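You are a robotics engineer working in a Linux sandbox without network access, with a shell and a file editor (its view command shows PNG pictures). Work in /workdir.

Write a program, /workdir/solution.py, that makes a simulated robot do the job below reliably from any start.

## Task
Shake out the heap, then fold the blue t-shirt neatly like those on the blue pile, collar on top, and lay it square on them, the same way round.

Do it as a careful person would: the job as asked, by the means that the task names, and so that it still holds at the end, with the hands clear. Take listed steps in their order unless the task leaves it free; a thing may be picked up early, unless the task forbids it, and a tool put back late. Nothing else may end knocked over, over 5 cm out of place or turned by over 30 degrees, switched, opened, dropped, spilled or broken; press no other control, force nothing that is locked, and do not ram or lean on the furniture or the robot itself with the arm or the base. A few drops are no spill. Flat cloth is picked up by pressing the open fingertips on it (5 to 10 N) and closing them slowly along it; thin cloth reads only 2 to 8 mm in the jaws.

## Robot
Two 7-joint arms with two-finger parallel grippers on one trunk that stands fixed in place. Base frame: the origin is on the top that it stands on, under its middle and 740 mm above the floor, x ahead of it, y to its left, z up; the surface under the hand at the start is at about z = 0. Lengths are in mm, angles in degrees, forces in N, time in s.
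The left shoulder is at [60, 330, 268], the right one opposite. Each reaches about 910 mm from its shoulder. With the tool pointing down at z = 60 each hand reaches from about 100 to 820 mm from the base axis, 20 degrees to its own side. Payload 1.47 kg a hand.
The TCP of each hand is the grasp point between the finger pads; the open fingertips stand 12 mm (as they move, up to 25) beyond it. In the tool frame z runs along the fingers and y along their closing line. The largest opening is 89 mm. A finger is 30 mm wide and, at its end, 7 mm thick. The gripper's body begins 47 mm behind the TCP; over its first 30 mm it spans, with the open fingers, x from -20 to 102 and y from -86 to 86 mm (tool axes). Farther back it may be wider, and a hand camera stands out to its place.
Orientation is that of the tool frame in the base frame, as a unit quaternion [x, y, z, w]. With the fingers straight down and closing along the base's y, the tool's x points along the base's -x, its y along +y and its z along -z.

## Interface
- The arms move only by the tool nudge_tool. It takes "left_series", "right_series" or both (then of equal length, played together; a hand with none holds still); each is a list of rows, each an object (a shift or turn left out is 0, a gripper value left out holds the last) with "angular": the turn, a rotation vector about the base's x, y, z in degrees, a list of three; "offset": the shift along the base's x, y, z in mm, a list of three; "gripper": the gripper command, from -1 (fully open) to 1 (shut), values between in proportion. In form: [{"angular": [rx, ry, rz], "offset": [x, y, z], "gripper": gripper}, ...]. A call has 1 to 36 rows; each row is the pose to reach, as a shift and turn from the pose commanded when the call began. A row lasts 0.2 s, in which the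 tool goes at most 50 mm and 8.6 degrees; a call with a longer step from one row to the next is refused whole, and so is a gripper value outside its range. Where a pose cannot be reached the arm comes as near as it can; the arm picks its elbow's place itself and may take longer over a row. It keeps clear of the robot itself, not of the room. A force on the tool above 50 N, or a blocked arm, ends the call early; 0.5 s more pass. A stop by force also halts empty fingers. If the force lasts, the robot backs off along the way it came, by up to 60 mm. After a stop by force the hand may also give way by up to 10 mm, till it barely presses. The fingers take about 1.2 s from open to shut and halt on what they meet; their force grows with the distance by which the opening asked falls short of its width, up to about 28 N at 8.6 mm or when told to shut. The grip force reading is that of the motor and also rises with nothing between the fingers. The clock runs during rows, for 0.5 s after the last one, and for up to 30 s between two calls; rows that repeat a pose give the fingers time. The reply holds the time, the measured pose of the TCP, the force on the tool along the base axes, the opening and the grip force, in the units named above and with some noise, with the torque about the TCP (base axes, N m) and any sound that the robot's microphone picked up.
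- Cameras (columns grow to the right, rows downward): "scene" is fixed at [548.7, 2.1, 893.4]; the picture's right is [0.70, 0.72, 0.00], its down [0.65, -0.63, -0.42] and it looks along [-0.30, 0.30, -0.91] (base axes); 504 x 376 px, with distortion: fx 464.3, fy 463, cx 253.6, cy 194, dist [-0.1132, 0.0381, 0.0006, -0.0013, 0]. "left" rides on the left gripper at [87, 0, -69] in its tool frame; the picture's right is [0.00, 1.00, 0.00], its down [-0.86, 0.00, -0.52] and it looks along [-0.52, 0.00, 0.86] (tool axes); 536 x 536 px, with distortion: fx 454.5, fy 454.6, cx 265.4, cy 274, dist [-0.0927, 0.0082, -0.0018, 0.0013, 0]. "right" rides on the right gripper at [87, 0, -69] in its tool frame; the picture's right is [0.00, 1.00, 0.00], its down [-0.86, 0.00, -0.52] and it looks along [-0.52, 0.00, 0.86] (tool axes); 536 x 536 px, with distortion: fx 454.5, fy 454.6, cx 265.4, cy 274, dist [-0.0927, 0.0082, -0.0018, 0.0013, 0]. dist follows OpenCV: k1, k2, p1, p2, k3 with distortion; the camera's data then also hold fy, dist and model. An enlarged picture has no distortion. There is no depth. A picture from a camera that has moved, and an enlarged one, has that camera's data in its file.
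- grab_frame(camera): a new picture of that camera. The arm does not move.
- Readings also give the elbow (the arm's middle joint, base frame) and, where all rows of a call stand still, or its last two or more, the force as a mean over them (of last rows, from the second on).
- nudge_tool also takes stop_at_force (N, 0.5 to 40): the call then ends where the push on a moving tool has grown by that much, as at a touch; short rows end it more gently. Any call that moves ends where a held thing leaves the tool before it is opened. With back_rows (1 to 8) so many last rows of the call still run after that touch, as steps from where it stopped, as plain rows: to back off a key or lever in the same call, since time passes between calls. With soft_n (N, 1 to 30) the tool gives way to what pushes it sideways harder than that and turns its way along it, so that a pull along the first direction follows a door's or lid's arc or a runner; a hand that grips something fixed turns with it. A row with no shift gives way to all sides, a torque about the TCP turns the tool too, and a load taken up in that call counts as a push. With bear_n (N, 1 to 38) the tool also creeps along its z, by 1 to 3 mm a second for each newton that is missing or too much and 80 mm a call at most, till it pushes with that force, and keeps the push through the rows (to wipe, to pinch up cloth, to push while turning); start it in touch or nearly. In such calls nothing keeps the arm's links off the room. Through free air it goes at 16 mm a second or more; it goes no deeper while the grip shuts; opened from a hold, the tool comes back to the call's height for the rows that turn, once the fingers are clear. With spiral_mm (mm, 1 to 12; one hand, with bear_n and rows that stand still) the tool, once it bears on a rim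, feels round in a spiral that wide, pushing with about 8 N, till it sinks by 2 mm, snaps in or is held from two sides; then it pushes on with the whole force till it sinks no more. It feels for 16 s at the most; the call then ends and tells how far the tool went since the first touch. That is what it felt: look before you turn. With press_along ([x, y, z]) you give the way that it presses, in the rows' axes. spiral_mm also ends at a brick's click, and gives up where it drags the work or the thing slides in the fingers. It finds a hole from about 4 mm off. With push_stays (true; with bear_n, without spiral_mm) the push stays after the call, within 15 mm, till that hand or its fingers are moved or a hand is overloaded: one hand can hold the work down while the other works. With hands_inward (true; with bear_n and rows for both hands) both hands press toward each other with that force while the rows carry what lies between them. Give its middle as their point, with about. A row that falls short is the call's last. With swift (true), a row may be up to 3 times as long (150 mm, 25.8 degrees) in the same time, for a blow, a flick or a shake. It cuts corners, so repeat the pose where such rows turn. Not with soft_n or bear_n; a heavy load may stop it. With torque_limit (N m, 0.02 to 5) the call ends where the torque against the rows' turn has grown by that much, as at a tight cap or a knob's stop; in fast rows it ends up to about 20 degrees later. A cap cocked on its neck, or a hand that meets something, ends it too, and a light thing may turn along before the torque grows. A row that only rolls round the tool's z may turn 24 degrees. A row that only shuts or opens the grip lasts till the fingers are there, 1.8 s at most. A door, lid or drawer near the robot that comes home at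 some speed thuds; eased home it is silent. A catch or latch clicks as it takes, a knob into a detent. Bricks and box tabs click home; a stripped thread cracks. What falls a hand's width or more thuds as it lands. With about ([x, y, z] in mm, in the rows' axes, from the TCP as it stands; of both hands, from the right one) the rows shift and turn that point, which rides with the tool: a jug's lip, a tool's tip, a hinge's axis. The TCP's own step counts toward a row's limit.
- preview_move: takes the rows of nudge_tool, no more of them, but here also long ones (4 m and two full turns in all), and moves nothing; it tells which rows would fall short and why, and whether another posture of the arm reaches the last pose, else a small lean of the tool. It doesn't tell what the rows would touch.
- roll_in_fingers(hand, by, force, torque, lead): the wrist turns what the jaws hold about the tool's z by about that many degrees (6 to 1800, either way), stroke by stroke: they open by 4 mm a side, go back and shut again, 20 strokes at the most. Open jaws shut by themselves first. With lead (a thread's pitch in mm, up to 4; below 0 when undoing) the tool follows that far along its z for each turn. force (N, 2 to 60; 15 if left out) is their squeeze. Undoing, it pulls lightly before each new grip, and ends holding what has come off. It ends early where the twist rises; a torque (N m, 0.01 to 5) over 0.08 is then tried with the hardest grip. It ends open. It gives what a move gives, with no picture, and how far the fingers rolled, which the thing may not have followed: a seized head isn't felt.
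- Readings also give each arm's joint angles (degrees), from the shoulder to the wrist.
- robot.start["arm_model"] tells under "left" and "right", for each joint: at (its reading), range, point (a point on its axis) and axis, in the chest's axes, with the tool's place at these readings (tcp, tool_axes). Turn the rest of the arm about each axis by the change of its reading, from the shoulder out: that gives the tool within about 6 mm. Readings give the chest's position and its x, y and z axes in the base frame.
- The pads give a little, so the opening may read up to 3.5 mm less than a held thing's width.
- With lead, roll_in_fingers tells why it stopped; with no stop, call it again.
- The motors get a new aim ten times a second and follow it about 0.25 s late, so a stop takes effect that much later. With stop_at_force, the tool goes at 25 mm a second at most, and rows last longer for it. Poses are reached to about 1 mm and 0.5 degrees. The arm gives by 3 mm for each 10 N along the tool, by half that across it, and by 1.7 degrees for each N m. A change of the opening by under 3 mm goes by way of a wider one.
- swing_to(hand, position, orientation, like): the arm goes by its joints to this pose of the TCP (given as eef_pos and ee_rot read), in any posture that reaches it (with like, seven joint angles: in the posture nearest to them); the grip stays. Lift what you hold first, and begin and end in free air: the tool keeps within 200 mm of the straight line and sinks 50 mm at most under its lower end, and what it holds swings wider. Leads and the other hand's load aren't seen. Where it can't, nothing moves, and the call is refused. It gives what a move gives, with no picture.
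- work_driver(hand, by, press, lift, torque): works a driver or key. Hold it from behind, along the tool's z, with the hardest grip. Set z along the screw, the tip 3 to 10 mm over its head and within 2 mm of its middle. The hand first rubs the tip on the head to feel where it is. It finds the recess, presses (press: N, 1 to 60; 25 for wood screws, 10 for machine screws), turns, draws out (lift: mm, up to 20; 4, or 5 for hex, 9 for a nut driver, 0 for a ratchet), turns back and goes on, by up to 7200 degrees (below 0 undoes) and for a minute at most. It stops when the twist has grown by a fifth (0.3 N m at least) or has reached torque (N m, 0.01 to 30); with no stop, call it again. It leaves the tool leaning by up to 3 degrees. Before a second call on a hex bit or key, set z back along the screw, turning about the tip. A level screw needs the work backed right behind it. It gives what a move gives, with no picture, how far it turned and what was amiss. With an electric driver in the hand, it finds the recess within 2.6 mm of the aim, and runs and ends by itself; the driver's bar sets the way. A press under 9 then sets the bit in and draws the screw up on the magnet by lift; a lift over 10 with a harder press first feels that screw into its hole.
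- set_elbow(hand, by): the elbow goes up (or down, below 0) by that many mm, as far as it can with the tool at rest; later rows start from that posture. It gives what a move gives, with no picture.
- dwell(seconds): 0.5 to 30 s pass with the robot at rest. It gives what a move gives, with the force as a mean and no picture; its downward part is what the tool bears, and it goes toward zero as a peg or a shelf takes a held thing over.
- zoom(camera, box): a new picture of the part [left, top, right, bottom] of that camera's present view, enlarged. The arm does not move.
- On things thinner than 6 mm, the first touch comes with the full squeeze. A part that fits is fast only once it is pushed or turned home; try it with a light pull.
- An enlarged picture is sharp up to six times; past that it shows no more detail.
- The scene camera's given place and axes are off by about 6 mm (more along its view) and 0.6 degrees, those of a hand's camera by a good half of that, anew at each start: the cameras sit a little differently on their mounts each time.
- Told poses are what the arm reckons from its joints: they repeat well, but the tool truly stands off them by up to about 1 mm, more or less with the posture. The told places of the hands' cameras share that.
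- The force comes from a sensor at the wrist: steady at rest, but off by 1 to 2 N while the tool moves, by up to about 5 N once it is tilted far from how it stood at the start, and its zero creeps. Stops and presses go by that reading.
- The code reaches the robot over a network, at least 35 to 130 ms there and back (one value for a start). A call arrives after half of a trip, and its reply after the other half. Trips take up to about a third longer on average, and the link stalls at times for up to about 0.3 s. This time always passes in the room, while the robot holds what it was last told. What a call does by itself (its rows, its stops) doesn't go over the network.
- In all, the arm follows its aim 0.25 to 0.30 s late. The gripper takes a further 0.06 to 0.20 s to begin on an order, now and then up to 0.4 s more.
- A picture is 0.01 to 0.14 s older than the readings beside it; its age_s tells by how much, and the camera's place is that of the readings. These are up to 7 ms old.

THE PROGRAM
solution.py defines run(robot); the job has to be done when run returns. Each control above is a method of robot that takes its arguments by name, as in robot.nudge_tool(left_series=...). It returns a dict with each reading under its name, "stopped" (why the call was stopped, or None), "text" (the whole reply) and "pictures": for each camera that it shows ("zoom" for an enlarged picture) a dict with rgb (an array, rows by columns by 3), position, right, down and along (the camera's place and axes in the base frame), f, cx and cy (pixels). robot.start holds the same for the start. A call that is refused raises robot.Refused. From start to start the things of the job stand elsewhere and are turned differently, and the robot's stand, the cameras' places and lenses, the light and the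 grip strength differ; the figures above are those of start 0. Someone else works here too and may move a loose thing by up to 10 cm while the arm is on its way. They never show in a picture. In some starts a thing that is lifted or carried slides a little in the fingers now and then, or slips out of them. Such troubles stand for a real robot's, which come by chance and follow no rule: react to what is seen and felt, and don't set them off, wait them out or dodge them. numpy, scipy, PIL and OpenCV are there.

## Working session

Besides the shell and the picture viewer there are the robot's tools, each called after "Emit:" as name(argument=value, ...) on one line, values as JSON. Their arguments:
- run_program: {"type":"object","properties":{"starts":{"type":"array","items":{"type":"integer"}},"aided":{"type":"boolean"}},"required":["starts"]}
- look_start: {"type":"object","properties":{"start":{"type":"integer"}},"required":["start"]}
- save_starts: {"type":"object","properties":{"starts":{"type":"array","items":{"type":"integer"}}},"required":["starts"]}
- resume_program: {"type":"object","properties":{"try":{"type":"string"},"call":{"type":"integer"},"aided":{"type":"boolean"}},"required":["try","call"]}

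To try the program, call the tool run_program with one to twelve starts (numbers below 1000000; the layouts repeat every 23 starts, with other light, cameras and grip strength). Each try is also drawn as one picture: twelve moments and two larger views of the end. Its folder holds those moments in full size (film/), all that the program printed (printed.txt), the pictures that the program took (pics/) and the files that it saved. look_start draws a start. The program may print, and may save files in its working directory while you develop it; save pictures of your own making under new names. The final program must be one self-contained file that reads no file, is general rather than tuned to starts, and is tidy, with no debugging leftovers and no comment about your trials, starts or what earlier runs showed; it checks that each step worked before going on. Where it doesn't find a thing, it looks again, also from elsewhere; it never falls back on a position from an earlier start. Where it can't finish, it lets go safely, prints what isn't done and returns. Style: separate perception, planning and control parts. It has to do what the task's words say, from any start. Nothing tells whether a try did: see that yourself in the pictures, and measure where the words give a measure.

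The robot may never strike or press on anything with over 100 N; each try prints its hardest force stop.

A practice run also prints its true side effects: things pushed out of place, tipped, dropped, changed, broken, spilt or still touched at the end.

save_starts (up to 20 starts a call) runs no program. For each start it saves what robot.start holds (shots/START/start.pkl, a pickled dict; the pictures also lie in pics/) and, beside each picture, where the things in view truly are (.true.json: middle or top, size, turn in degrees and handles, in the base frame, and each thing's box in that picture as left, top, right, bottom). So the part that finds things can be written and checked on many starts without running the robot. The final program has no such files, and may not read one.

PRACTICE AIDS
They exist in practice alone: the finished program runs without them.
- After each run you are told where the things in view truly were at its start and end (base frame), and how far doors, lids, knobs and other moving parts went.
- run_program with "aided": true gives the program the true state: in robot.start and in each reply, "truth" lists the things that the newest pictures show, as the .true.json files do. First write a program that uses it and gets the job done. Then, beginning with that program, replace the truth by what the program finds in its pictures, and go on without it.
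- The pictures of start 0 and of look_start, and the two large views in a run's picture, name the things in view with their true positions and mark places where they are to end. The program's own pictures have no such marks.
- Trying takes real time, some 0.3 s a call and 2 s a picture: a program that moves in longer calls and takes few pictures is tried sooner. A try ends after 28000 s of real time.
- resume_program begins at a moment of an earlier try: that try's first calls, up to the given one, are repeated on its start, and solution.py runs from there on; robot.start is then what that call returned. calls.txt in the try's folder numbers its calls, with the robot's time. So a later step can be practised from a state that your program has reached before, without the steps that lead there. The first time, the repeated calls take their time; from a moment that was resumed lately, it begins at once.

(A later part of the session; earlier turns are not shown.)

```bash
cd /workdir/dev; cat parts/a_head.py parts/b_perception.py
```

```text
"""Shake out a heaped t-shirt, fold it and lay it on the pile of folded ones.

Lengths are in mm and angles in degrees, in the robot's base frame. Places on the shirt are given as
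(s, t): s runs from the neck toward the hem and t across from the middle line.
"""
import itertools
from dataclasses import dataclass, field, replace

import cv2
import numpy as np
from scipy import ndimage, optimize
from scipy.spatial import cKDTree
from scipy.spatial.transform import Rotation

HANDS = ("left", "right")
OPEN = 89.0
CAMERA_IN_TOOL = np.array([87.0, 0.0, -69.0])
CAMERA_TILT = 31.1

# The t-shirt lying flat: half of its outline from the neck to the hem.
SHIRT_LENGTH = 445.0
SHIRT_HALF_WIDTH = 160.0
HALF_OUTLINE = np.array([(0, 50), (42, 131), (108, 244), (190, 195), (183, 160), (SHIRT_LENGTH, 160)])
OUTLINE = np.vstack([HALF_OUTLINE, HALF_OUTLINE[::-1] * [1, -1]])


class Setback(Exception):
    """A step did not work; the job goes on from a new look."""


# ---------------------------------------------------------------------------------------------------
# Geometry
# ---------------------------------------------------------------------------------------------------

def norm(v):
    return np.linalg.norm(v, axis=-1)


def unit(v):
    return np.asarray(v, float) / max(norm(v), 1e-9)


def heading(v):
    return float(np.degrees(np.arctan2(v[1], v[0])))


def direction(angle):
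    return np.stack([np.cos(np.radians(angle)), np.sin(np.radians(angle))], -1)


def wrap(angle):
    return (angle + 180.0) % 360.0 - 180.0


def other(hand):
    return HANDS[1 - HANDS.index(hand)]


def lifted(xy, z):
    xy = np.asarray(xy, float)
    return np.concatenate([xy, np.full(xy.shape[:-1] + (1,), float(z))], -1)


def densify(polygon, step):
    """Points along a closed polygon, at most step apart."""
    sides = zip(polygon, np.roll(polygon, -1, 0))
    return np.vstack([np.linspace(a, b, int(norm(b - a) / step) + 1, endpoint=False) for a, b in sides])


def surroundings(points, margin):
    """Points round the convex hull of the given ones, a margin away from it."""
    grown = (points[:, None] + margin * direction(np.arange(0, 360, 45))).reshape(-1, 2).astype(np.float32)
    return densify(cv2.approxPolyDP(cv2.convexHull(grown), 5, True)[:, 0].astype(float), 50)


@dataclass
class Frame:
    """Axes on the table: s along the angle, t to the left of it."""
    origin: np.ndarray
    angle: float

    @property
    def along(self):
        return direction(self.angle)

    @property
    def across(self):
        return direction(self.angle + 90.0)

    def at(self, s, t):
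        return self.origin + s * self.along + t * self.across

    def world(self, points):
        return self.origin + np.asarray(points, float) @ np.array([self.along, self.across])

    def local(self, points):
        return (np.asarray(points, float) - self.origin) @ np.array([self.along, self.across]).T


@dataclass
class Box:
    """A rectangle on the table: from the frame's origin along s, and to both sides of it."""
    frame: Frame
    length: float
    width: float
    height: float = 0.0

    @property
    def centre(self):
        return self.frame.at(self.length / 2, 0)

    def corners(self, margin=0.0):
        a, b, t = -margin, self.length + margin, self.width / 2 + margin
        return self.frame.world([(a, -t), (b, -t), (b, t), (a, t)])

    def distance(self, points):
        """How far the points lie outside (below zero: inside)."""
        over = np.abs(self.frame.local(points) - [self.length / 2, 0]) - [self.length / 2, self.width / 2]
        return norm(np.maximum(over, 0)) + np.minimum(over.max(-1), 0)


@dataclass
class Spheres:
    """A body roughly filled with spheres."""
    centres: np.ndarray
    radii: np.ndarray

    @staticmethod
    def join(parts):
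        return Spheres(np.vstack([p.centres for p in parts]), np.concatenate([p.radii for p in parts]))

    def gap_to(self, body):
        return float((norm(self.centres[:, None] - body.centres) - self.radii[:, None] - body.radii).min())

    def gap_to_sight(self, eye, points):
        """For each point, how far the line of sight to it passes the spheres."""
        rays, centres = points - eye, self.centres - eye
        length2 = (rays ** 2).sum(-1)[..., None]
        inner = rays @ centres.T
        share = np.clip(inner / length2, 0, 1)
        distance2 = (centres ** 2).sum(-1) - 2 * share * inner + share ** 2 * length2
        return (np.sqrt(np.maximum(distance2, 0)) - self.radii).min(-1)


@dataclass
class Pose:
    """A hand's pose: its TCP, its turn about the vertical, how far its fingers lean and how far they open."""
    position: np.ndarray
    yaw: float
    gap: float
    lean: np.ndarray = field(default_factory=lambda: np.zeros(2))

    @staticmethod
    def of(position, axes, gap, near_yaw):
        lean = np.degrees(np.arccos(np.clip(-axes[2, 2], -1, 1))) * unit(axes[:2, 2])
        return Pose(position, near_yaw + wrap(heading(-tilt(lean).T @ axes[:, 0]) - near_yaw), gap, lean)

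    @property
    def axes(self):
        return tilt(self.lean) @ turn_matrix([0, 0, np.radians(self.yaw)]) @ np.diag([-1.0, 1.0, -1.0])

    def moved(self, xy=(0, 0), z=0.0, **changes):
        return replace(self, position=self.position + [xy[0], xy[1], z], **changes)

    def toward(self, goal, share):
        pairs = zip((self.position, self.yaw, self.gap, self.lean), (goal.position, goal.yaw, goal.gap, goal.lean))
        return Pose(*(a + (b - a) * share for a, b in pairs))

    def turn_to(self, goal):
        return float(np.hypot(goal.yaw - self.yaw, norm(goal.lean - self.lean)))


def turn_matrix(vector):
    return cv2.Rodrigues(np.array(vector, float))[0]


def turn_vector(matrix):
    return cv2.Rodrigues(matrix)[0].ravel()


def tilt(lean):
    return turn_matrix(np.radians([lean[1], -lean[0], 0.0]))


def tips_beyond_tcp(gap):
    """The fingertips reach farther as they shut."""
    return np.sqrt(55.0 ** 2 - (gap / 2 - 9.0) ** 2) - 30.0


def fingertips(xy, z, closing, gap=0.0, lean=(0.0, 0.0)):
    """The pose with the fingertips at a place, closing along a heading."""
    pose = Pose(lifted(xy, z), closing - 90.0, gap, np.array(lean, float))
    return replace(pose, position=pose.position - tips_beyond_tcp(gap) * pose.axes[:, 2])


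# ---------------------------------------------------------------------------------------------------
# Perception
# ---------------------------------------------------------------------------------------------------

@dataclass
class Shot:
    """A picture, whether a hand's camera took it, and the robot's links that may stand in it."""
    picture: dict
    on_hand: bool
    links: Spheres = None

    def project(self, points):
        """Pixels of points in space, and whether each is in view (open fingers hide two corners)."""
        camera = self.picture
        rays = np.asarray(points, float) - camera["position"]
        depth = np.maximum(rays @ camera["along"], 1e-3)
        x, y = rays @ camera["right"] / depth, rays @ camera["down"] / depth
        r2 = np.minimum(x * x + y * y, 1.5)
        k1, k2, p1, p2, k3 = camera.get("dist", np.zeros(5))
        gain = 1 + r2 * (k1 + r2 * (k2 + r2 * k3))
        u = camera["cx"] + camera["f"] * (x * gain + 2 * p1 * x * y + p2 * (r2 + 2 * x * x))
        v = camera["cy"] + camera.get("fy", camera["f"]) * (y * gain + 2 * p2 * x * y + p1 * (r2 + 2 * y * y))
        rows, columns = camera["rgb"].shape[:2]
        seen = (r2 < 1.5) & (u > 1) & (u < columns - 2) & (v > 1) & (v < rows - 2)
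        if self.on_hand:
            seen &= (np.abs(x) < np.maximum(0.33, 0.46 - 0.33 * y)) | (y < 0.15)
        return u, v, seen


def wood_colour(picture):
    """The table's colour in this picture: the median of its warm, but not orange, pixels."""
    pixels = cv2.resize(picture["rgb"], None, fx=0.25, fy=0.25, interpolation=cv2.INTER_AREA).reshape(-1, 3) + 1.0
    warmth = np.log(pixels[:, 0] / pixels[:, 2])
    usable = (warmth < 1.0) & (pixels[:, 0] > 60)
    warm = usable & (warmth > np.percentile(warmth[usable], 85) - 0.12) if usable.any() else ~usable
    return np.median(pixels[warm], 0)


class TopView:
    """A picture redrawn as seen from straight above on a level plane, and sorted by colour."""

    def __init__(self, shot, centre, half, height=0.0, cell=2.0):
        self.shot, self.cell, self.height = shot, cell, height
        picture = shot.picture
        self.corner = np.asarray(centre, float) - half
        self.camera = np.asarray(picture["position"], float)
        steps = np.arange(0.0, 2 * half, cell)
        self.xy = self.corner + np.stack(np.meshgrid(steps, steps), -1)
        u, v, self.seen = shot.project(lifted(self.xy, height))
        if shot.links is not None:
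            gaps = shot.links.gap_to_sight(self.camera, lifted(self.xy[2::4, 2::4], height))
            self.seen &= cv2.resize(gaps, self.seen.shape) > 0
        source = cv2.GaussianBlur(picture["rgb"].astype(np.float32), (0, 0), 0.4 * cell) + 1.0
        self.rgb = cv2.remap(source, u.astype(np.float32), v.astype(np.float32), cv2.INTER_LINEAR,
                             borderMode=cv2.BORDER_REPLICATE)
        red, green, blue = np.moveaxis(self.rgb / wood_colour(picture), -1, 0)
        self.warmth = np.log(red / blue)
        self.brightness = red
        self.blue = self.seen & (self.warmth < -0.65) & (green > 1.35 * red) & (blue > 0.25)
        self.orange = self.seen & (self.warmth > 0.3) & (red > 1.12 * green) & (red > 0.6)
        self.wood = self.seen & (np.abs(self.warmth) < 0.25) & (np.abs(np.log(red / green)) < 0.12)

    def cells(self, points):
        return (np.asarray(points, float) - self.corner) / self.cell

    def sample(self, image, points):
        x, y = np.moveaxis(self.cells(points), -1, 0)
        return ndimage.map_coordinates(image.astype(np.float32), [y, x], order=1, mode="nearest")

    def disk(self, radius):
        size = 2 * max(1, round(radius / self.cell)) + 1
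        return cv2.getStructuringElement(cv2.MORPH_ELLIPSE, (size, size))

    def patches(self, allowed):
        """The pieces of blue cloth, print included, the largest first."""
        mask = cv2.morphologyEx((self.blue & allowed).astype(np.uint8), cv2.MORPH_OPEN, self.disk(2))
        orange = cv2.morphologyEx((self.orange & allowed).astype(np.uint8), cv2.MORPH_OPEN, self.disk(4))
        mask = cv2.morphologyEx(mask | orange, cv2.MORPH_CLOSE, self.disk(4))
        mask |= cv2.morphologyEx(mask, cv2.MORPH_CLOSE, self.disk(24)) & cv2.dilate(orange, self.disk(24))
        mask = cv2.morphologyEx(ndimage.binary_fill_holes(mask).astype(np.uint8), cv2.MORPH_OPEN, self.disk(4))
        labels, count = ndimage.label(mask)
        found = [labels == i + 1 for i in range(count)]
        found = [Patch(self, m) for m in found if (m & self.blue).sum() * self.cell ** 2 > 2500]
        return sorted(found, key=lambda patch: -patch.area)


class Patch:
    """One connected piece of cloth in a top view."""

    def __init__(self, view, mask):
        self.view, self.mask = view, mask
        self.points = view.xy[mask]
        self.area = len(self.points) * view.cell ** 2
        self.centre = self.points.mean(0)
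        contours = cv2.findContours(mask.astype(np.uint8), cv2.RETR_EXTERNAL, cv2.CHAIN_APPROX_NONE)[0]
        self.outline = max(contours, key=len)[:, 0] * view.cell + view.corner
        inside = ndimage.distance_transform_edt(np.pad(mask, 1))[1:-1, 1:-1]
        self.depth = np.where(mask, inside - 0.5, 0.5 - ndimage.distance_transform_edt(~mask)) * view.cell
        self.whole = bool(np.all(view.seen[(self.depth > -6) & (self.depth <= 0)])
                          and not (mask[[0, -1]].any() or mask[:, [0, -1]].any()))
        pale = cv2.blur((mask & ~view.blue & (self.depth > 5) & (view.brightness > 0.6)).astype(np.float32), (3, 3)) > 0.4
        disc = cv2.morphologyEx(ndimage.binary_fill_holes(pale).astype(np.uint8), cv2.MORPH_OPEN, view.disk(20))
        self.emblem = view.xy[disc > 0]
        self.lettering = view.xy[pale & (cv2.dilate(disc, view.disk(8)) == 0)]

    def depth_at(self, points):
        """How far the points lie inside the cloth (below zero: outside)."""
        return self.view.sample(self.depth, points)

    def shows_print(self):
        return (len(self.emblem) + len(self.lettering)) * self.view.cell ** 2 > 300

    def extreme(self, way, band=6.0):
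        """The middle of the part of the outline that lies farthest along a direction."""
        reach = self.outline @ way
        return self.outline[reach > reach.max() - band].mean(0)

    def corners(self):
        """The outline's convex corners: where the least of a ring round it lies on the cloth."""
        ring = 24.0 * direction(np.arange(0, 360, 10))
        covered = np.clip(0.5 + self.depth_at(self.outline[:, None] + ring) / 6, 0, 1).mean(1)
        sharpest = covered == ndimage.minimum_filter1d(covered, int(50 / self.view.cell), mode="wrap")
        return self.outline[sharpest & (covered < 0.43)]

    def print_frame(self):
        """A frame at the emblem with s toward the hem, or None if the print does not show in full."""
        if min(len(self.emblem), len(self.lettering)) * self.view.cell ** 2 < 500:
            return None
        return Frame(self.emblem.mean(0), heading(self.lettering.mean(0) - self.emblem.mean(0)))


@dataclass
class Table:
    """The table top as half planes (outward normal, offset); walls are the edges with no drop behind."""
    edges: list
    walls: list

    def inside(self, points):
        return self._within(self.edges, points)

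    def wall_distance(self, points):
        return self._within(self.walls, points)

    @staticmethod
    def _within(edges, points):
        return np.min([offset - points @ normal for normal, offset in edges] + [np.full(points.shape[:-1], 1e4)], 0)


def find_table(shots):
    """Fit a rectangle to what looks like wood, and tell walls (bright) from drops to the floor (dark)."""
    views = [TopView(shot, (250, 0), 1000, cell=8.0) for shot in shots]
    scores = [np.where(v.seen & ~v.blue & (v.brightness > 0.22), np.clip((v.warmth + 0.15) / 0.05, -1, 1), np.nan)
              for v in views]
    judged = np.isfinite(scores)
    wood = np.where(judged, scores, -1).max(0)
    share = np.nansum(scores, 0) / np.maximum(judged.sum(0), 1)
    known = judged.any(0)
    points, score = views[0].xy[known], (0.6 * wood + 0.4 * share)[known]

    def best_rectangle(angle):
        bins = np.arange(-1500, 1500, 6.0)
        frame = Frame(np.zeros(2), angle)
        counts = np.histogram2d(*frame.local(points).T, bins=(bins, bins), weights=score)[0]
        middle = int(np.searchsorted(bins, 0))
        spans = [slice(middle - 40, middle + 40)] * 2
        for axis in (0, 1) * 3:
            profile = counts[:, spans[1]].sum(1) if axis == 0 else counts[spans[0]].sum(0)
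            total = np.r_[0, np.cumsum(profile + 1e-3)]
            end = int(np.argmax(total - np.minimum.accumulate(total)))
            spans[axis] = slice(int(np.argmin(total[:end + 1])), end)
        edges = [(direction(angle + turn), offset) for turn, offset in (
            (0, bins[spans[0].stop]), (180, -bins[spans[0].start]),
            (90, bins[spans[1].stop]), (270, -bins[spans[1].start]))]
        return counts[spans[0], spans[1]].sum(), angle, edges

    rough = max(map(best_rectangle, np.arange(0, 90, 3.0)), key=lambda fit: fit[0])[1]
    edges = max(map(best_rectangle, rough + np.arange(-2, 2.1, 0.5)), key=lambda fit: fit[0])[2]
    walls = []
    for i, (normal, offset) in enumerate(edges):
        beyond = views[0].xy @ normal - offset
        strip = (beyond > 15) & (beyond < 90) & (Table(edges[:i] + edges[i + 1:], []).inside(views[0].xy) > 0)
        shades = np.concatenate([v.brightness[strip & v.seen] for v in views])
        if len(shades) > 300 and np.median(shades) > 0.76:
            walls.append((normal, offset))
    return Table(edges, walls)


class Ground:
    """What the pictures so far tell of the table top: where it is clear, and where other things lie."""

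    def __init__(self):
        self.view, self.clear, self.coloured, self.odd = None, False, False, 0

    def add(self, shot):
        view = self.view = TopView(shot, (250, 0), 800, cell=8.0)
        clear = view.wood | (cv2.dilate(view.blue.astype(np.uint8), view.disk(48)) > 0)
        grey = np.abs(view.warmth + 0.45) < 0.3
        self.clear = self.clear | clear
        self.coloured = self.coloured | (view.seen & ~clear & ~grey & (view.brightness > 0.3))
        self.odd = self.odd + (view.seen & ~clear)

    def things(self, table):
        taken = (self.coloured | (self.odd > 1)) & ~self.clear & (table.inside(self.view.xy) > 25)
        return self.view.xy[cv2.morphologyEx(taken.astype(np.uint8), cv2.MORPH_OPEN, self.view.disk(16)) > 0]

    def share_unseen(self, points):
        return float((self.view.sample(self.clear | (self.odd > 0), points) < 0.5).mean())


def fit_box(patch, angle, spread=12.0):
    """The rectangle along the patch's straight edges, with its s axis near the given angle."""
    def edges_at(turn):
        local = Frame(patch.centre, turn).local(patch.outline)
        size = np.ptp(local, axis=0)
        middle = (local.max(0) + local.min(0)) / 2
        found, scatter = [], 0.0
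        for axis, sign in itertools.product((0, 1), (-1, 1)):
            on_edge = ((np.abs(local[:, 1 - axis] - middle[1 - axis]) < 0.36 * size[1 - axis])
                       & (sign * (local[:, axis] - middle[axis]) > 0))
            values = sign * local[on_edge, axis] if on_edge.any() else size[axis:axis + 1] / 2
            neckline = axis == 0 and sign < 0
            found.append(sign * (np.percentile(values, 90 if neckline else 50) + patch.view.cell / 2))
            scatter += 0.0 if neckline else np.abs(values - np.median(values)).mean()
        return scatter, turn, found

    _, turn, (top, bottom, right, left) = min(map(edges_at, angle + np.arange(-spread, spread + 0.1, 0.5)),
                                              key=lambda fit: fit[0])
    return Box(Frame(Frame(patch.centre, turn).at(top, (left + right) / 2), turn), bottom - top, left - right)


def folded_shirt(patch):
    """The box of a folded shirt that lies print up, s from the collar on; None if the patch is no such thing."""
    if patch.print_frame() is None:
        return None
    box = fit_box(patch, patch.print_frame().angle)
    filled = 0.85 < patch.area / (box.length * box.width) < 1.12
    return replace(box, height=patch.view.height) if filled and 0.97 < box.length / box.width < 1.5 else None


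def emblem_height(first, second):
    """The emblem's height from two views of it: where the two lines of sight come nearest."""
    rows, values = [], []
    for patch in (first, second):
        ray = unit(lifted(patch.emblem.mean(0), patch.view.height) - patch.view.camera)
        rows.append(np.eye(3) - np.outer(ray, ray))
        values.append(rows[-1] @ patch.view.camera)
    return float(np.linalg.lstsq(np.vstack(rows), np.concatenate(values), rcond=None)[0][2])


def find_hem(patch):
    """A frame at the middle of the hem with s pointing out of the shirt, and the hem's width; or None."""
    across, side = np.linspace(-0.9, 0.9, 15), np.linspace(-150, -15, 10)
    marks, chest = np.vstack([patch.emblem, patch.lettering]), patch.print_frame()
    best, lowest = None, 17.0
    for a, b in itertools.permutations(patch.corners() if patch.area > 78000 else [], 2):
        frame, width = Frame((a + b) / 2, heading(a - b) - 90), norm(a - b)
        if not 0.82 < width / (2 * SHIRT_HALF_WIDTH) < 1.1 or patch.depth_at(frame.at(-80, 0)[None])[0] < 40:
            continue
        bulge = patch.depth_at(frame.world(np.c_[0 * across, across * width / 2]))
        misfits = [np.abs(bulge - np.clip(bulge[7], -22, 22) * (1 - across ** 2)).mean()]
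        for sign in (1, -1):
            misfits.append(min(np.abs(patch.depth_at(frame.world(np.c_[side, sign * width / 2 + slant * side]))).mean()
                               for slant in np.linspace(-0.15, 0.15, 5)))
        mirrored = frame.world(frame.local(patch.points[::7]) * [1, -1])
        cost = np.mean(misfits) + 40 * (patch.depth_at(mirrored) < -10).mean()
        if patch.shows_print():
            s, t = frame.local(marks.mean(0))
            cost += 0.1 * abs(t) + 0.1 * max(0.0, s + 170)
        if chest is not None:
            cost += 0.3 * max(0.0, abs(wrap(chest.angle - frame.angle)) - 30)
        if cost < lowest:
            best, lowest = (frame, width), cost
    return best


def differs(patch, view, judged):
    """Whether a part of a new view shows the cloth otherwise than the patch has it."""
    depth = patch.depth_at(view.xy)
    changed = judged & ((view.blue & (depth < -16)) | (view.wood & (depth > 16)))
    return changed.sum() * view.cell ** 2 > 500


def fit_shirt(patch, guess, open_sides=(1, -1)):
    """Fit the shirt's neck, and the shoulders and seams of its open sides; gives its frame and the misfit."""
    neck = np.vstack([np.linspace((4, 10), (0, 50), 4), np.linspace((4, 58), (12, 73), 2)])
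    flank = np.vstack([np.linspace((20, 89), (42, 131), 4),
                       np.linspace((220, SHIRT_HALF_WIDTH), (390, SHIRT_HALF_WIDTH), 10)])
    model = np.vstack([neck, neck * [1, -1]] + [flank * [1, side] for side in open_sides])
    fit = optimize.least_squares(lambda x: patch.depth_at(Frame(x[:2] - 1000, x[2] - 1000).world(model)),
                                 np.r_[guess.origin, guess.angle] + 1000, loss="soft_l1", f_scale=4.0,
                                 x_scale=[1, 1, 0.3], diff_step=3e-4)
    return Frame(fit.x[:2] - 1000, fit.x[2] - 1000), float(np.abs(fit.fun).mean())


def edge_along(patch, start, way, span=14.0):
    """How far the cloth reaches from a point along a heading, over a finger's width."""
    ahead, aside = Frame(start, way).local(patch.outline).T
    near = (np.abs(aside) < span) & (ahead > 0)
    return float(np.percentile(ahead[near], 70)) if near.any() else 0.0


def shape_flaw(patch, box, length, width):
    """What keeps folded cloth in its box from having a length and a width, or None."""
    if abs(box.width - width) > 26:
        return "its width is not that of the pile"
    if abs(box.length - length) > 0.12 * length:
        return "its length does not suit the pile"
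    if np.abs(box.frame.local(patch.outline)[:, 1]).max() > box.width / 2 + 18:
        return "a piece of it sticks out"
    return None


@dataclass
class Stacking:
    """How a shirt lies on the pile: its emblem's place, how far a ridge narrows that, and its overhang."""
    emblem: np.ndarray
    slack: float
    skew: float
    overhang: float
    aside: float

    @staticmethod
    def of(patch, pile):
        if patch.print_frame() is None:
            return None
        emblem, outline = pile.frame.local(patch.emblem), pile.frame.local(patch.outline)
        along, across = emblem.std(0)
        skew = wrap(patch.print_frame().angle - pile.frame.angle)
        overhang = (np.abs(outline - [pile.length / 2, 0]) - [pile.length / 2, pile.width / 2]).max()
        return Stacking(emblem.mean(0), 4 * (along - across), skew, overhang,
                        (outline[:, 1].min() + outline[:, 1].max()) / 2)

    def flaw(self):
        if self.overhang > 29:
            return "it hangs over the pile's edge"
        if abs(self.emblem[1]) > 18 or abs(self.skew) > 14 or not 100 < self.emblem[0] < 148:
            return "it does not lie square on the pile"
        return "it is rumpled" if abs(self.slack) > 16 else None
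```

```bash
cd /workdir/dev; cat parts/c_arms.py
```

```text
# ---------------------------------------------------------------------------------------------------
# Planning: the arms
# ---------------------------------------------------------------------------------------------------

HOVER = 165.0
MAST = Spheres(np.array([(-10.0, 0.0, z) for z in range(30, 750, 45)]), np.array([55.0] * 2 + [22.0] * 14))


@dataclass
class Stance:
    """An arm at given joint angles."""
    joints: np.ndarray
    tcp: np.ndarray
    axes: np.ndarray
    points: np.ndarray
    joint_axes: np.ndarray

    def links(self):
        shoulder, elbow, wrist = self.points[[0, 3, 4]]
        centres = np.vstack([np.outer([0.3, 0.65], shoulder * [0, 0, 1]) + shoulder * [1, 1, 0],
                             np.linspace(shoulder, elbow, 4), np.linspace(elbow, wrist, 5)[1:]])
        return Spheres(centres, np.array([70.0] * 5 + [80.0] + [65.0] * 4))

    def hand(self, gap):
        knuckle = 10.0 + 0.4 * gap
        shape = np.array([(0, 0, -240, 55), (0, 0, -170, 52), (0, 0, -100, 52), (0, knuckle, -55, 40),
                          (0, -knuckle, -55, 40), (80, 0, -75, 24), (0, 0, 0, 22)], float)
        return Spheres(self.tcp + shape[:, :3] @ self.axes.T, shape[:, 3])

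    def body(self, gap=OPEN):
        return Spheres.join([self.links(), self.hand(gap)])


class Arm:
    """The kinematics of one arm, from the model that the robot gives."""

    def __init__(self, start, hand):
        model, chest = start["arm_model"][hand], np.array(start["chest position"])
        self.model_joints, self.limits = np.array(model["at"]), np.array(model["range"])
        self.points, self.tcp = np.array(model["point"]) + chest, np.array(model["tcp"]) + chest
        self.joint_axes = np.array([unit(axis) for axis in model["axis"]])
        self.axes = Rotation.from_matrix(np.array(model["tool_axes"]).T).as_matrix()
        self.shoulder = self.points[0]
        self.upper_arm, self.forearm = norm(np.diff(self.points[[0, 3, 4]], axis=0))
        wrist = (self.points[4] - self.tcp) @ self.axes
        self.wrist_aside, self.wrist_behind = norm(wrist[:2]), -wrist[2]

    def stance(self, joints):
        turn, shift, points, axes = np.eye(3), np.zeros(3), [], []
        for point, axis, angle in zip(self.points, self.joint_axes, np.radians(joints - self.model_joints)):
            points.append(turn @ point + shift)
            axes.append(turn @ axis)
            turn = turn @ turn_matrix(axis * angle)
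            shift = points[-1] - turn @ point
        return Stance(joints, turn @ self.tcp + shift, turn @ self.axes, np.array(points), np.array(axes))

    def approach(self, stance, pose, free=np.ones(7), rounds=6):
        """Move to a pose by the least joint motion, as the robot does; gives the stance and the miss."""
        goal = pose.axes
        for left in range(rounds, -1, -1):
            error = np.r_[(pose.position - stance.tcp) / 1000, turn_vector(goal @ stance.axes.T)]
            miss = 1000 * norm(error[:3]) + 300 * norm(error[3:])
            if miss < 1.0 or left == 0:
                return stance, miss
            jacobian = np.vstack([np.cross(stance.joint_axes, stance.tcp - stance.points).T / 1000,
                                  stance.joint_axes.T]) * free
            change = np.degrees(jacobian.T @ np.linalg.solve(jacobian @ jacobian.T + 1e-4 * np.eye(6), error))
            stance = self.stance(stance.joints + change * min(1.0, 25.0 / max(np.abs(change).max(), 1e-9)))

    def posture(self, pose, twist=0.0):
        """The elbow-up stance for a pose, the upper arm twisted as given; None if out of reach."""
        aim = heading(pose.position - self.wrist_behind * pose.axes[:, 2] - self.shoulder)
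        model_aim = heading(self.joint_axes[1]) - 90.0
        base = wrap(self.model_joints[0] + np.sign(self.joint_axes[0, 2]) * (aim - model_aim))
        guess = self.stance(np.array([base, 0, twist, 120, 0, 60, 0.0]))
        roll = np.degrees(Rotation.from_matrix(pose.axes @ guess.axes.T).as_rotvec() @ guess.joint_axes[6])
        guess = self.stance(guess.joints + roll * np.eye(7)[6])
        stance, miss = self.approach(guess, pose, 1 - np.eye(7)[2], rounds=14)
        return self.stance(np.r_[stance.joints[:6], wrap(stance.joints[6])]) if miss < 2 else None


@dataclass
class Step:
    """Poses to pass through together, one for each grip, and the mm that a row may cover on the way."""
    poses: tuple
    pace: float = 45.0
    swift: bool = False
    least_rows: int = 1


@dataclass
class Plan:
    """Who carries out a list of steps: for each grip the hand, its half turn and its first stance."""
    hands: tuple
    turns: tuple
    stances: tuple
    swept: Spheres
    margin: float

    def assign(self, steps):
        """The steps with their poses keyed by hand."""
        return [replace(step, poses={hand: replace(pose, yaw=pose.yaw + turn)
                                     for hand, turn, pose in zip(self.hands, self.turns, step.poses)})
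                for step in steps]


class ArmPlanner:
    """Rehearses motions on the arm models. A margin is the mm to spare at the tightest spot."""

    AMPLE = 30.0

    def __init__(self, start):
        self.arms = {hand: Arm(start, hand) for hand in HANDS}
        self.cameras = {hand: start["pictures"][hand] for hand in HANDS}
        self.table, self.pile = Table([], []), None
        self.dice = np.random.default_rng(0)

    def wall_margin(self, stance, gap=OPEN):
        tool = stance.hand(gap)
        return min((self.table.wall_distance(stance.points[[3, 4], :2]) - [128, 118]).min(),
                   (self.table.wall_distance(tool.centres[:, :2]) - tool.radii).min() - 15)

    def pile_margin(self, stance, gap):
        """The room between the fingertips and the pile, from beside or from above."""
        if self.pile is None:
            return np.inf
        tip = stance.tcp + tips_beyond_tcp(gap) * stance.axes[:, 2]
        return max(self.pile.distance(tip[:2]) - 22, 2 * (tip[2] - self.pile.height + 4))

    def nears_wall(self, hand, stance, poses):
        """Whether following the poses would bring an arm close to a wall, and closer than it is."""
        least = min(-28.0, self.wall_margin(stance, 0.0) - 10)
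        stances = itertools.accumulate(poses, lambda now, pose: self.arms[hand].approach(now, pose)[0], initial=stance)
        return any(self.wall_margin(now, 0.0) < least for now in stances)

    def margin(self, hand, stance, gap=OPEN):
        """The room from joint limits, full stretch, walls, the pile, the mast and the arm's own base."""
        arm, wrist = self.arms[hand], stance.points[4]
        spare_angle = np.minimum(stance.joints - arm.limits[:, 0], arm.limits[:, 1] - stance.joints).min()
        column = Spheres(stance.links().centres[:3], np.full(3, 70.0))
        return min(4 * (spare_angle - 4), arm.upper_arm + arm.forearm - 6 - norm(wrist - arm.shoulder),
                   self.wall_margin(stance, gap), self.pile_margin(stance, gap), stance.body(gap).gap_to(MAST) - 15,
                   stance.hand(gap).gap_to(column) - 25)

    def rehearse(self, hand, poses):
        """The best way for one arm to follow the poses: its stances and their margin."""
        arm, best = self.arms[hand], (None, -np.inf)
        for twist in (0, -15, 15, -30, 30, -45, 45):
            stance, stances, margin = arm.posture(poses[0], twist), [], np.inf
            if stance is None:
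                break
            for pose in poses:
                stance, miss = arm.approach(stance, pose)
                stances.append(stance)
                margin = min(margin, self.margin(hand, stance, pose.gap), np.inf if miss < 3 else -miss)
                if margin < max(best[1], -60):
                    break
            else:
                best = (stances, margin) if margin > best[1] + 3 else best
            if best[1] > self.AMPLE:
                break
        return best

    def plan(self, steps, stances, choices=None):
        """Find hands and half turns for the steps' grips. The plan's margin is below zero if none will do."""
        count = len(steps[0].poses)
        rows = [steps[0].poses]
        for before, after in zip(steps, steps[1:]):
            pairs = list(zip(before.poses, after.poses))
            n = max(int(max(norm(b.position - a.position) / 110, a.turn_to(b) / 25)) + 1 for a, b in pairs)
            rows += [[a.toward(b, (i + 1) / n) for a, b in pairs] for i in range(n)]
        best, best_score = Plan((), (), (), None, -np.inf), -np.inf
        for hands in choices or itertools.permutations(HANDS, count):
            options = []
            for i, hand in enumerate(hands):
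                tried = [(turn, *self.rehearse(hand, [replace(row[i], yaw=row[i].yaw + turn) for row in rows]))
                         for turn in (0, 180)]
                options.append([(turn, path, margin, [s.body(row[i].gap) for s, row in zip(path, rows)])
                                for turn, path, margin in tried if path])
            for combination in itertools.product(*options):
                turns, paths, margins, bodies = zip(*combination)
                margin = min(margins)
                if count == 2:
                    margin = min(margin, min(a.gap_to(b) for a, b in zip(*bodies)) - 15)
                travel = sum(np.abs(path[0].joints - stances[hand].joints).max() for hand, path in zip(hands, paths))
                score = min(margin, self.AMPLE) - 0.02 * travel
                if score > best_score:
                    swept = Spheres.join([body for part in bodies for body in part])
                    best, best_score = Plan(hands, turns, tuple(path[0] for path in paths), swept, margin), score
        return best

    def swing_margin(self, hand, stances, obstacle):
        """The margin of straight moves in joint angles; what the first and last stance lack is not held against them."""
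        legs = [np.linspace(a.joints, b.joints, 3 + int(np.abs(b.joints - a.joints).max() / 15))
                for a, b in zip(stances, stances[1:])]
        margins = np.array([(self.margin(hand, s), (s.body(60.0).gap_to(obstacle) - 10) / 4, s.tcp[2] - HOVER + 45)
                            for s in map(self.arms[hand].stance, np.vstack(legs))])
        return float((margins - np.minimum(0, np.minimum(margins[0], margins[-1]) - 5)).min())

    def way(self, hand, start, goal, obstacle, tries):
        """The margin and the stances of a swing; where the straight one is tight, some detours are tried."""
        best = self.swing_margin(hand, [start, goal], obstacle), [goal]
        for _ in range(tries):
            if best[0] > 0:
                break
            joints = start.joints + (goal.joints - start.joints) * self.dice.uniform(0, 1, 7)
            via = self.arms[hand].stance(joints + self.dice.normal(0, 1, 7) * [15, 15, 8, 15, 5, 10, 0])
            if self.margin(hand, via) > best[0] and via.tcp[2] > HOVER and via.axes[2, 2] < -0.5:
                best = max(best, (self.swing_margin(hand, [start, via, goal], obstacle), [via, goal]), key=lambda w: w[0])
        return best

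    def resting_places(self, hand, stance):
        """Stances with the hand raised, all round the shoulder, the nearest first."""
        arm, places = self.arms[hand], []
        for reach, angle in itertools.product((290, 400, 520, 630), range(-120, 121, 20)):
            xy = arm.shoulder[:2] + reach * direction(angle)
            place = arm.posture(Pose(lifted(xy, 240), angle - 180, OPEN))
            if place is not None and self.table.inside(xy) > (-150 if reach < 500 else 0):
                places.append(arm.stance(np.r_[place.joints[:6], stance.joints[6]]))
        places = [place for place in places if self.margin(hand, place) > 10]
        return sorted(places, key=lambda place: np.abs(place.joints - stance.joints).max())

    def out_of_the_way(self, stances, room):
        """The first of an idle arm's stances where room(body) is ample, else the best; and that room."""
        rated = []
        for stance in stances:
            rated.append((stance, room(stance.body())))
            if rated[-1][1] > self.AMPLE:
                break
        return max(rated, key=lambda option: option[1])

    def route(self, stances, goals):
        """Swings (hand, stance) that bring both arms to their goals in turn, by way of a rest if need be."""
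        def worked_out(legs, tries):
            now, least, swings = dict(stances), np.inf, []
            for hand, goal in legs:
                least = min(least, goal.body(34.0).gap_to(now[other(hand)].body(34.0)))
                if least < -15:
                    break
                margin, way = self.way(hand, now[hand], goal, now[other(hand)].body(60.0), tries)
                now[hand], least, swings = goal, min(least, margin), swings + [(hand, stance) for stance in way]
            return least, swings

        def candidates():
            direct = [[(hand, goals[hand]) for hand in order if goals[hand] is not stances[hand]]
                      for order in (HANDS, HANDS[::-1])]
            yield from ((legs, tries) for tries in (0, 60) for legs in direct)
            rests = [[(hand, p) for p in self.resting_places(hand, stances[hand])[:12]] for hand in HANDS]
            for hand, rest in filter(None, itertools.chain(*itertools.zip_longest(*rests))):
                yield [(hand, rest), (other(hand), goals[other(hand)]), (hand, goals[hand])], 25

        best, best_margin = None, -15.0
        for legs, tries in candidates():
            margin, swings = worked_out(legs, tries)
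            if margin > 0:
                return swings
            if margin > best_margin:
                best, best_margin = swings, margin
        if best is None:
            raise Setback("the arms have no free way to the next step")
        return best

    def camera_pose(self, xy, height, yaw):
        """The pose that has the hand's camera look straight down from a place."""
        pose = Pose(lifted(xy, height), yaw, OPEN, CAMERA_TILT * direction(yaw + 180))
        return replace(pose, position=pose.position - pose.axes @ CAMERA_IN_TOOL)

    def share_in_view(self, hand, pose, points):
        axes, tip = pose.axes, np.radians(CAMERA_TILT)
        camera = dict(self.cameras[hand], position=pose.position + axes @ CAMERA_IN_TOOL, right=axes[:, 1],
                      down=axes @ [-np.cos(tip), 0, -np.sin(tip)], along=axes @ [-np.sin(tip), 0, np.cos(tip)])
        return Shot(camera, True).project(points)[2].mean()

    def beside(self, hand, stances, pose, points):
        """A pose beside the given one, for a second view of the same points."""
        def merit(goal):
            stance, miss = self.arms[hand].approach(stances[hand], goal, rounds=10)
            room = min(10.0, self.margin(hand, stance), stance.body().gap_to(stances[other(hand)].body()) - 20)
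            return room - miss + 100 * self.share_in_view(hand, goal, points)

        turns = (120, -120, 150, -150, 180, 90, -90, 45, -45, 0)
        return max((pose.moved(115 * direction(pose.yaw + turn)) for turn in turns), key=merit)

    def viewpoint(self, region, stances):
        """A hand, and stances for both arms, that show a region of the table from above."""
        middle, points = (region.min(0) + region.max(0)) / 2, lifted(region, 0)
        shifts = [np.zeros(2)] + [r * direction(a) for r in (60, 130, 220) for a in range(0, 360, 45)]
        options = []
        for hand, shift, height, skew in itertools.product(HANDS, shifts, (480.0, 580.0, 660.0), range(-90, 91, 30)):
            outward = middle + shift - self.arms[hand].shoulder[:2]
            if 150 < norm(outward) < 700:
                cost = norm(shift) + 0.2 * height + 0.15 * abs(skew) + 0.05 * norm(outward)
                options.append((cost, hand, (middle + shift, height, heading(outward) - 180 + skew)))
        rests = {hand: self.resting_places(hand, stances[hand]) for hand in HANDS}
        best, best_cost = None, np.inf
        for cost, hand, place in sorted(options, key=lambda option: option[0]):
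            if cost > best_cost:
                break
            pose = self.camera_pose(*place)
            cost += 6000 * (1 - self.share_in_view(hand, pose, points))
            stance = self.arms[hand].posture(pose) if cost < best_cost else None
            if stance is None or self.margin(hand, stance) < 15:
                continue
            eye, busy = lifted(*place[:2]), stance.body()
            idle, room = self.out_of_the_way([stances[other(hand)]] + rests[other(hand)], lambda body: min(
                body.gap_to(busy), body.gap_to_sight(eye, points).min() + 15))
            cost += 5 * max(0.0, 10 - room)
            if cost < best_cost and idle.body().gap_to(busy) > 0:
                best, best_cost = (hand, {hand: stance, other(hand): idle}), cost
        if best is None:
            raise Setback("no camera can be brought over the place")
        return best
```

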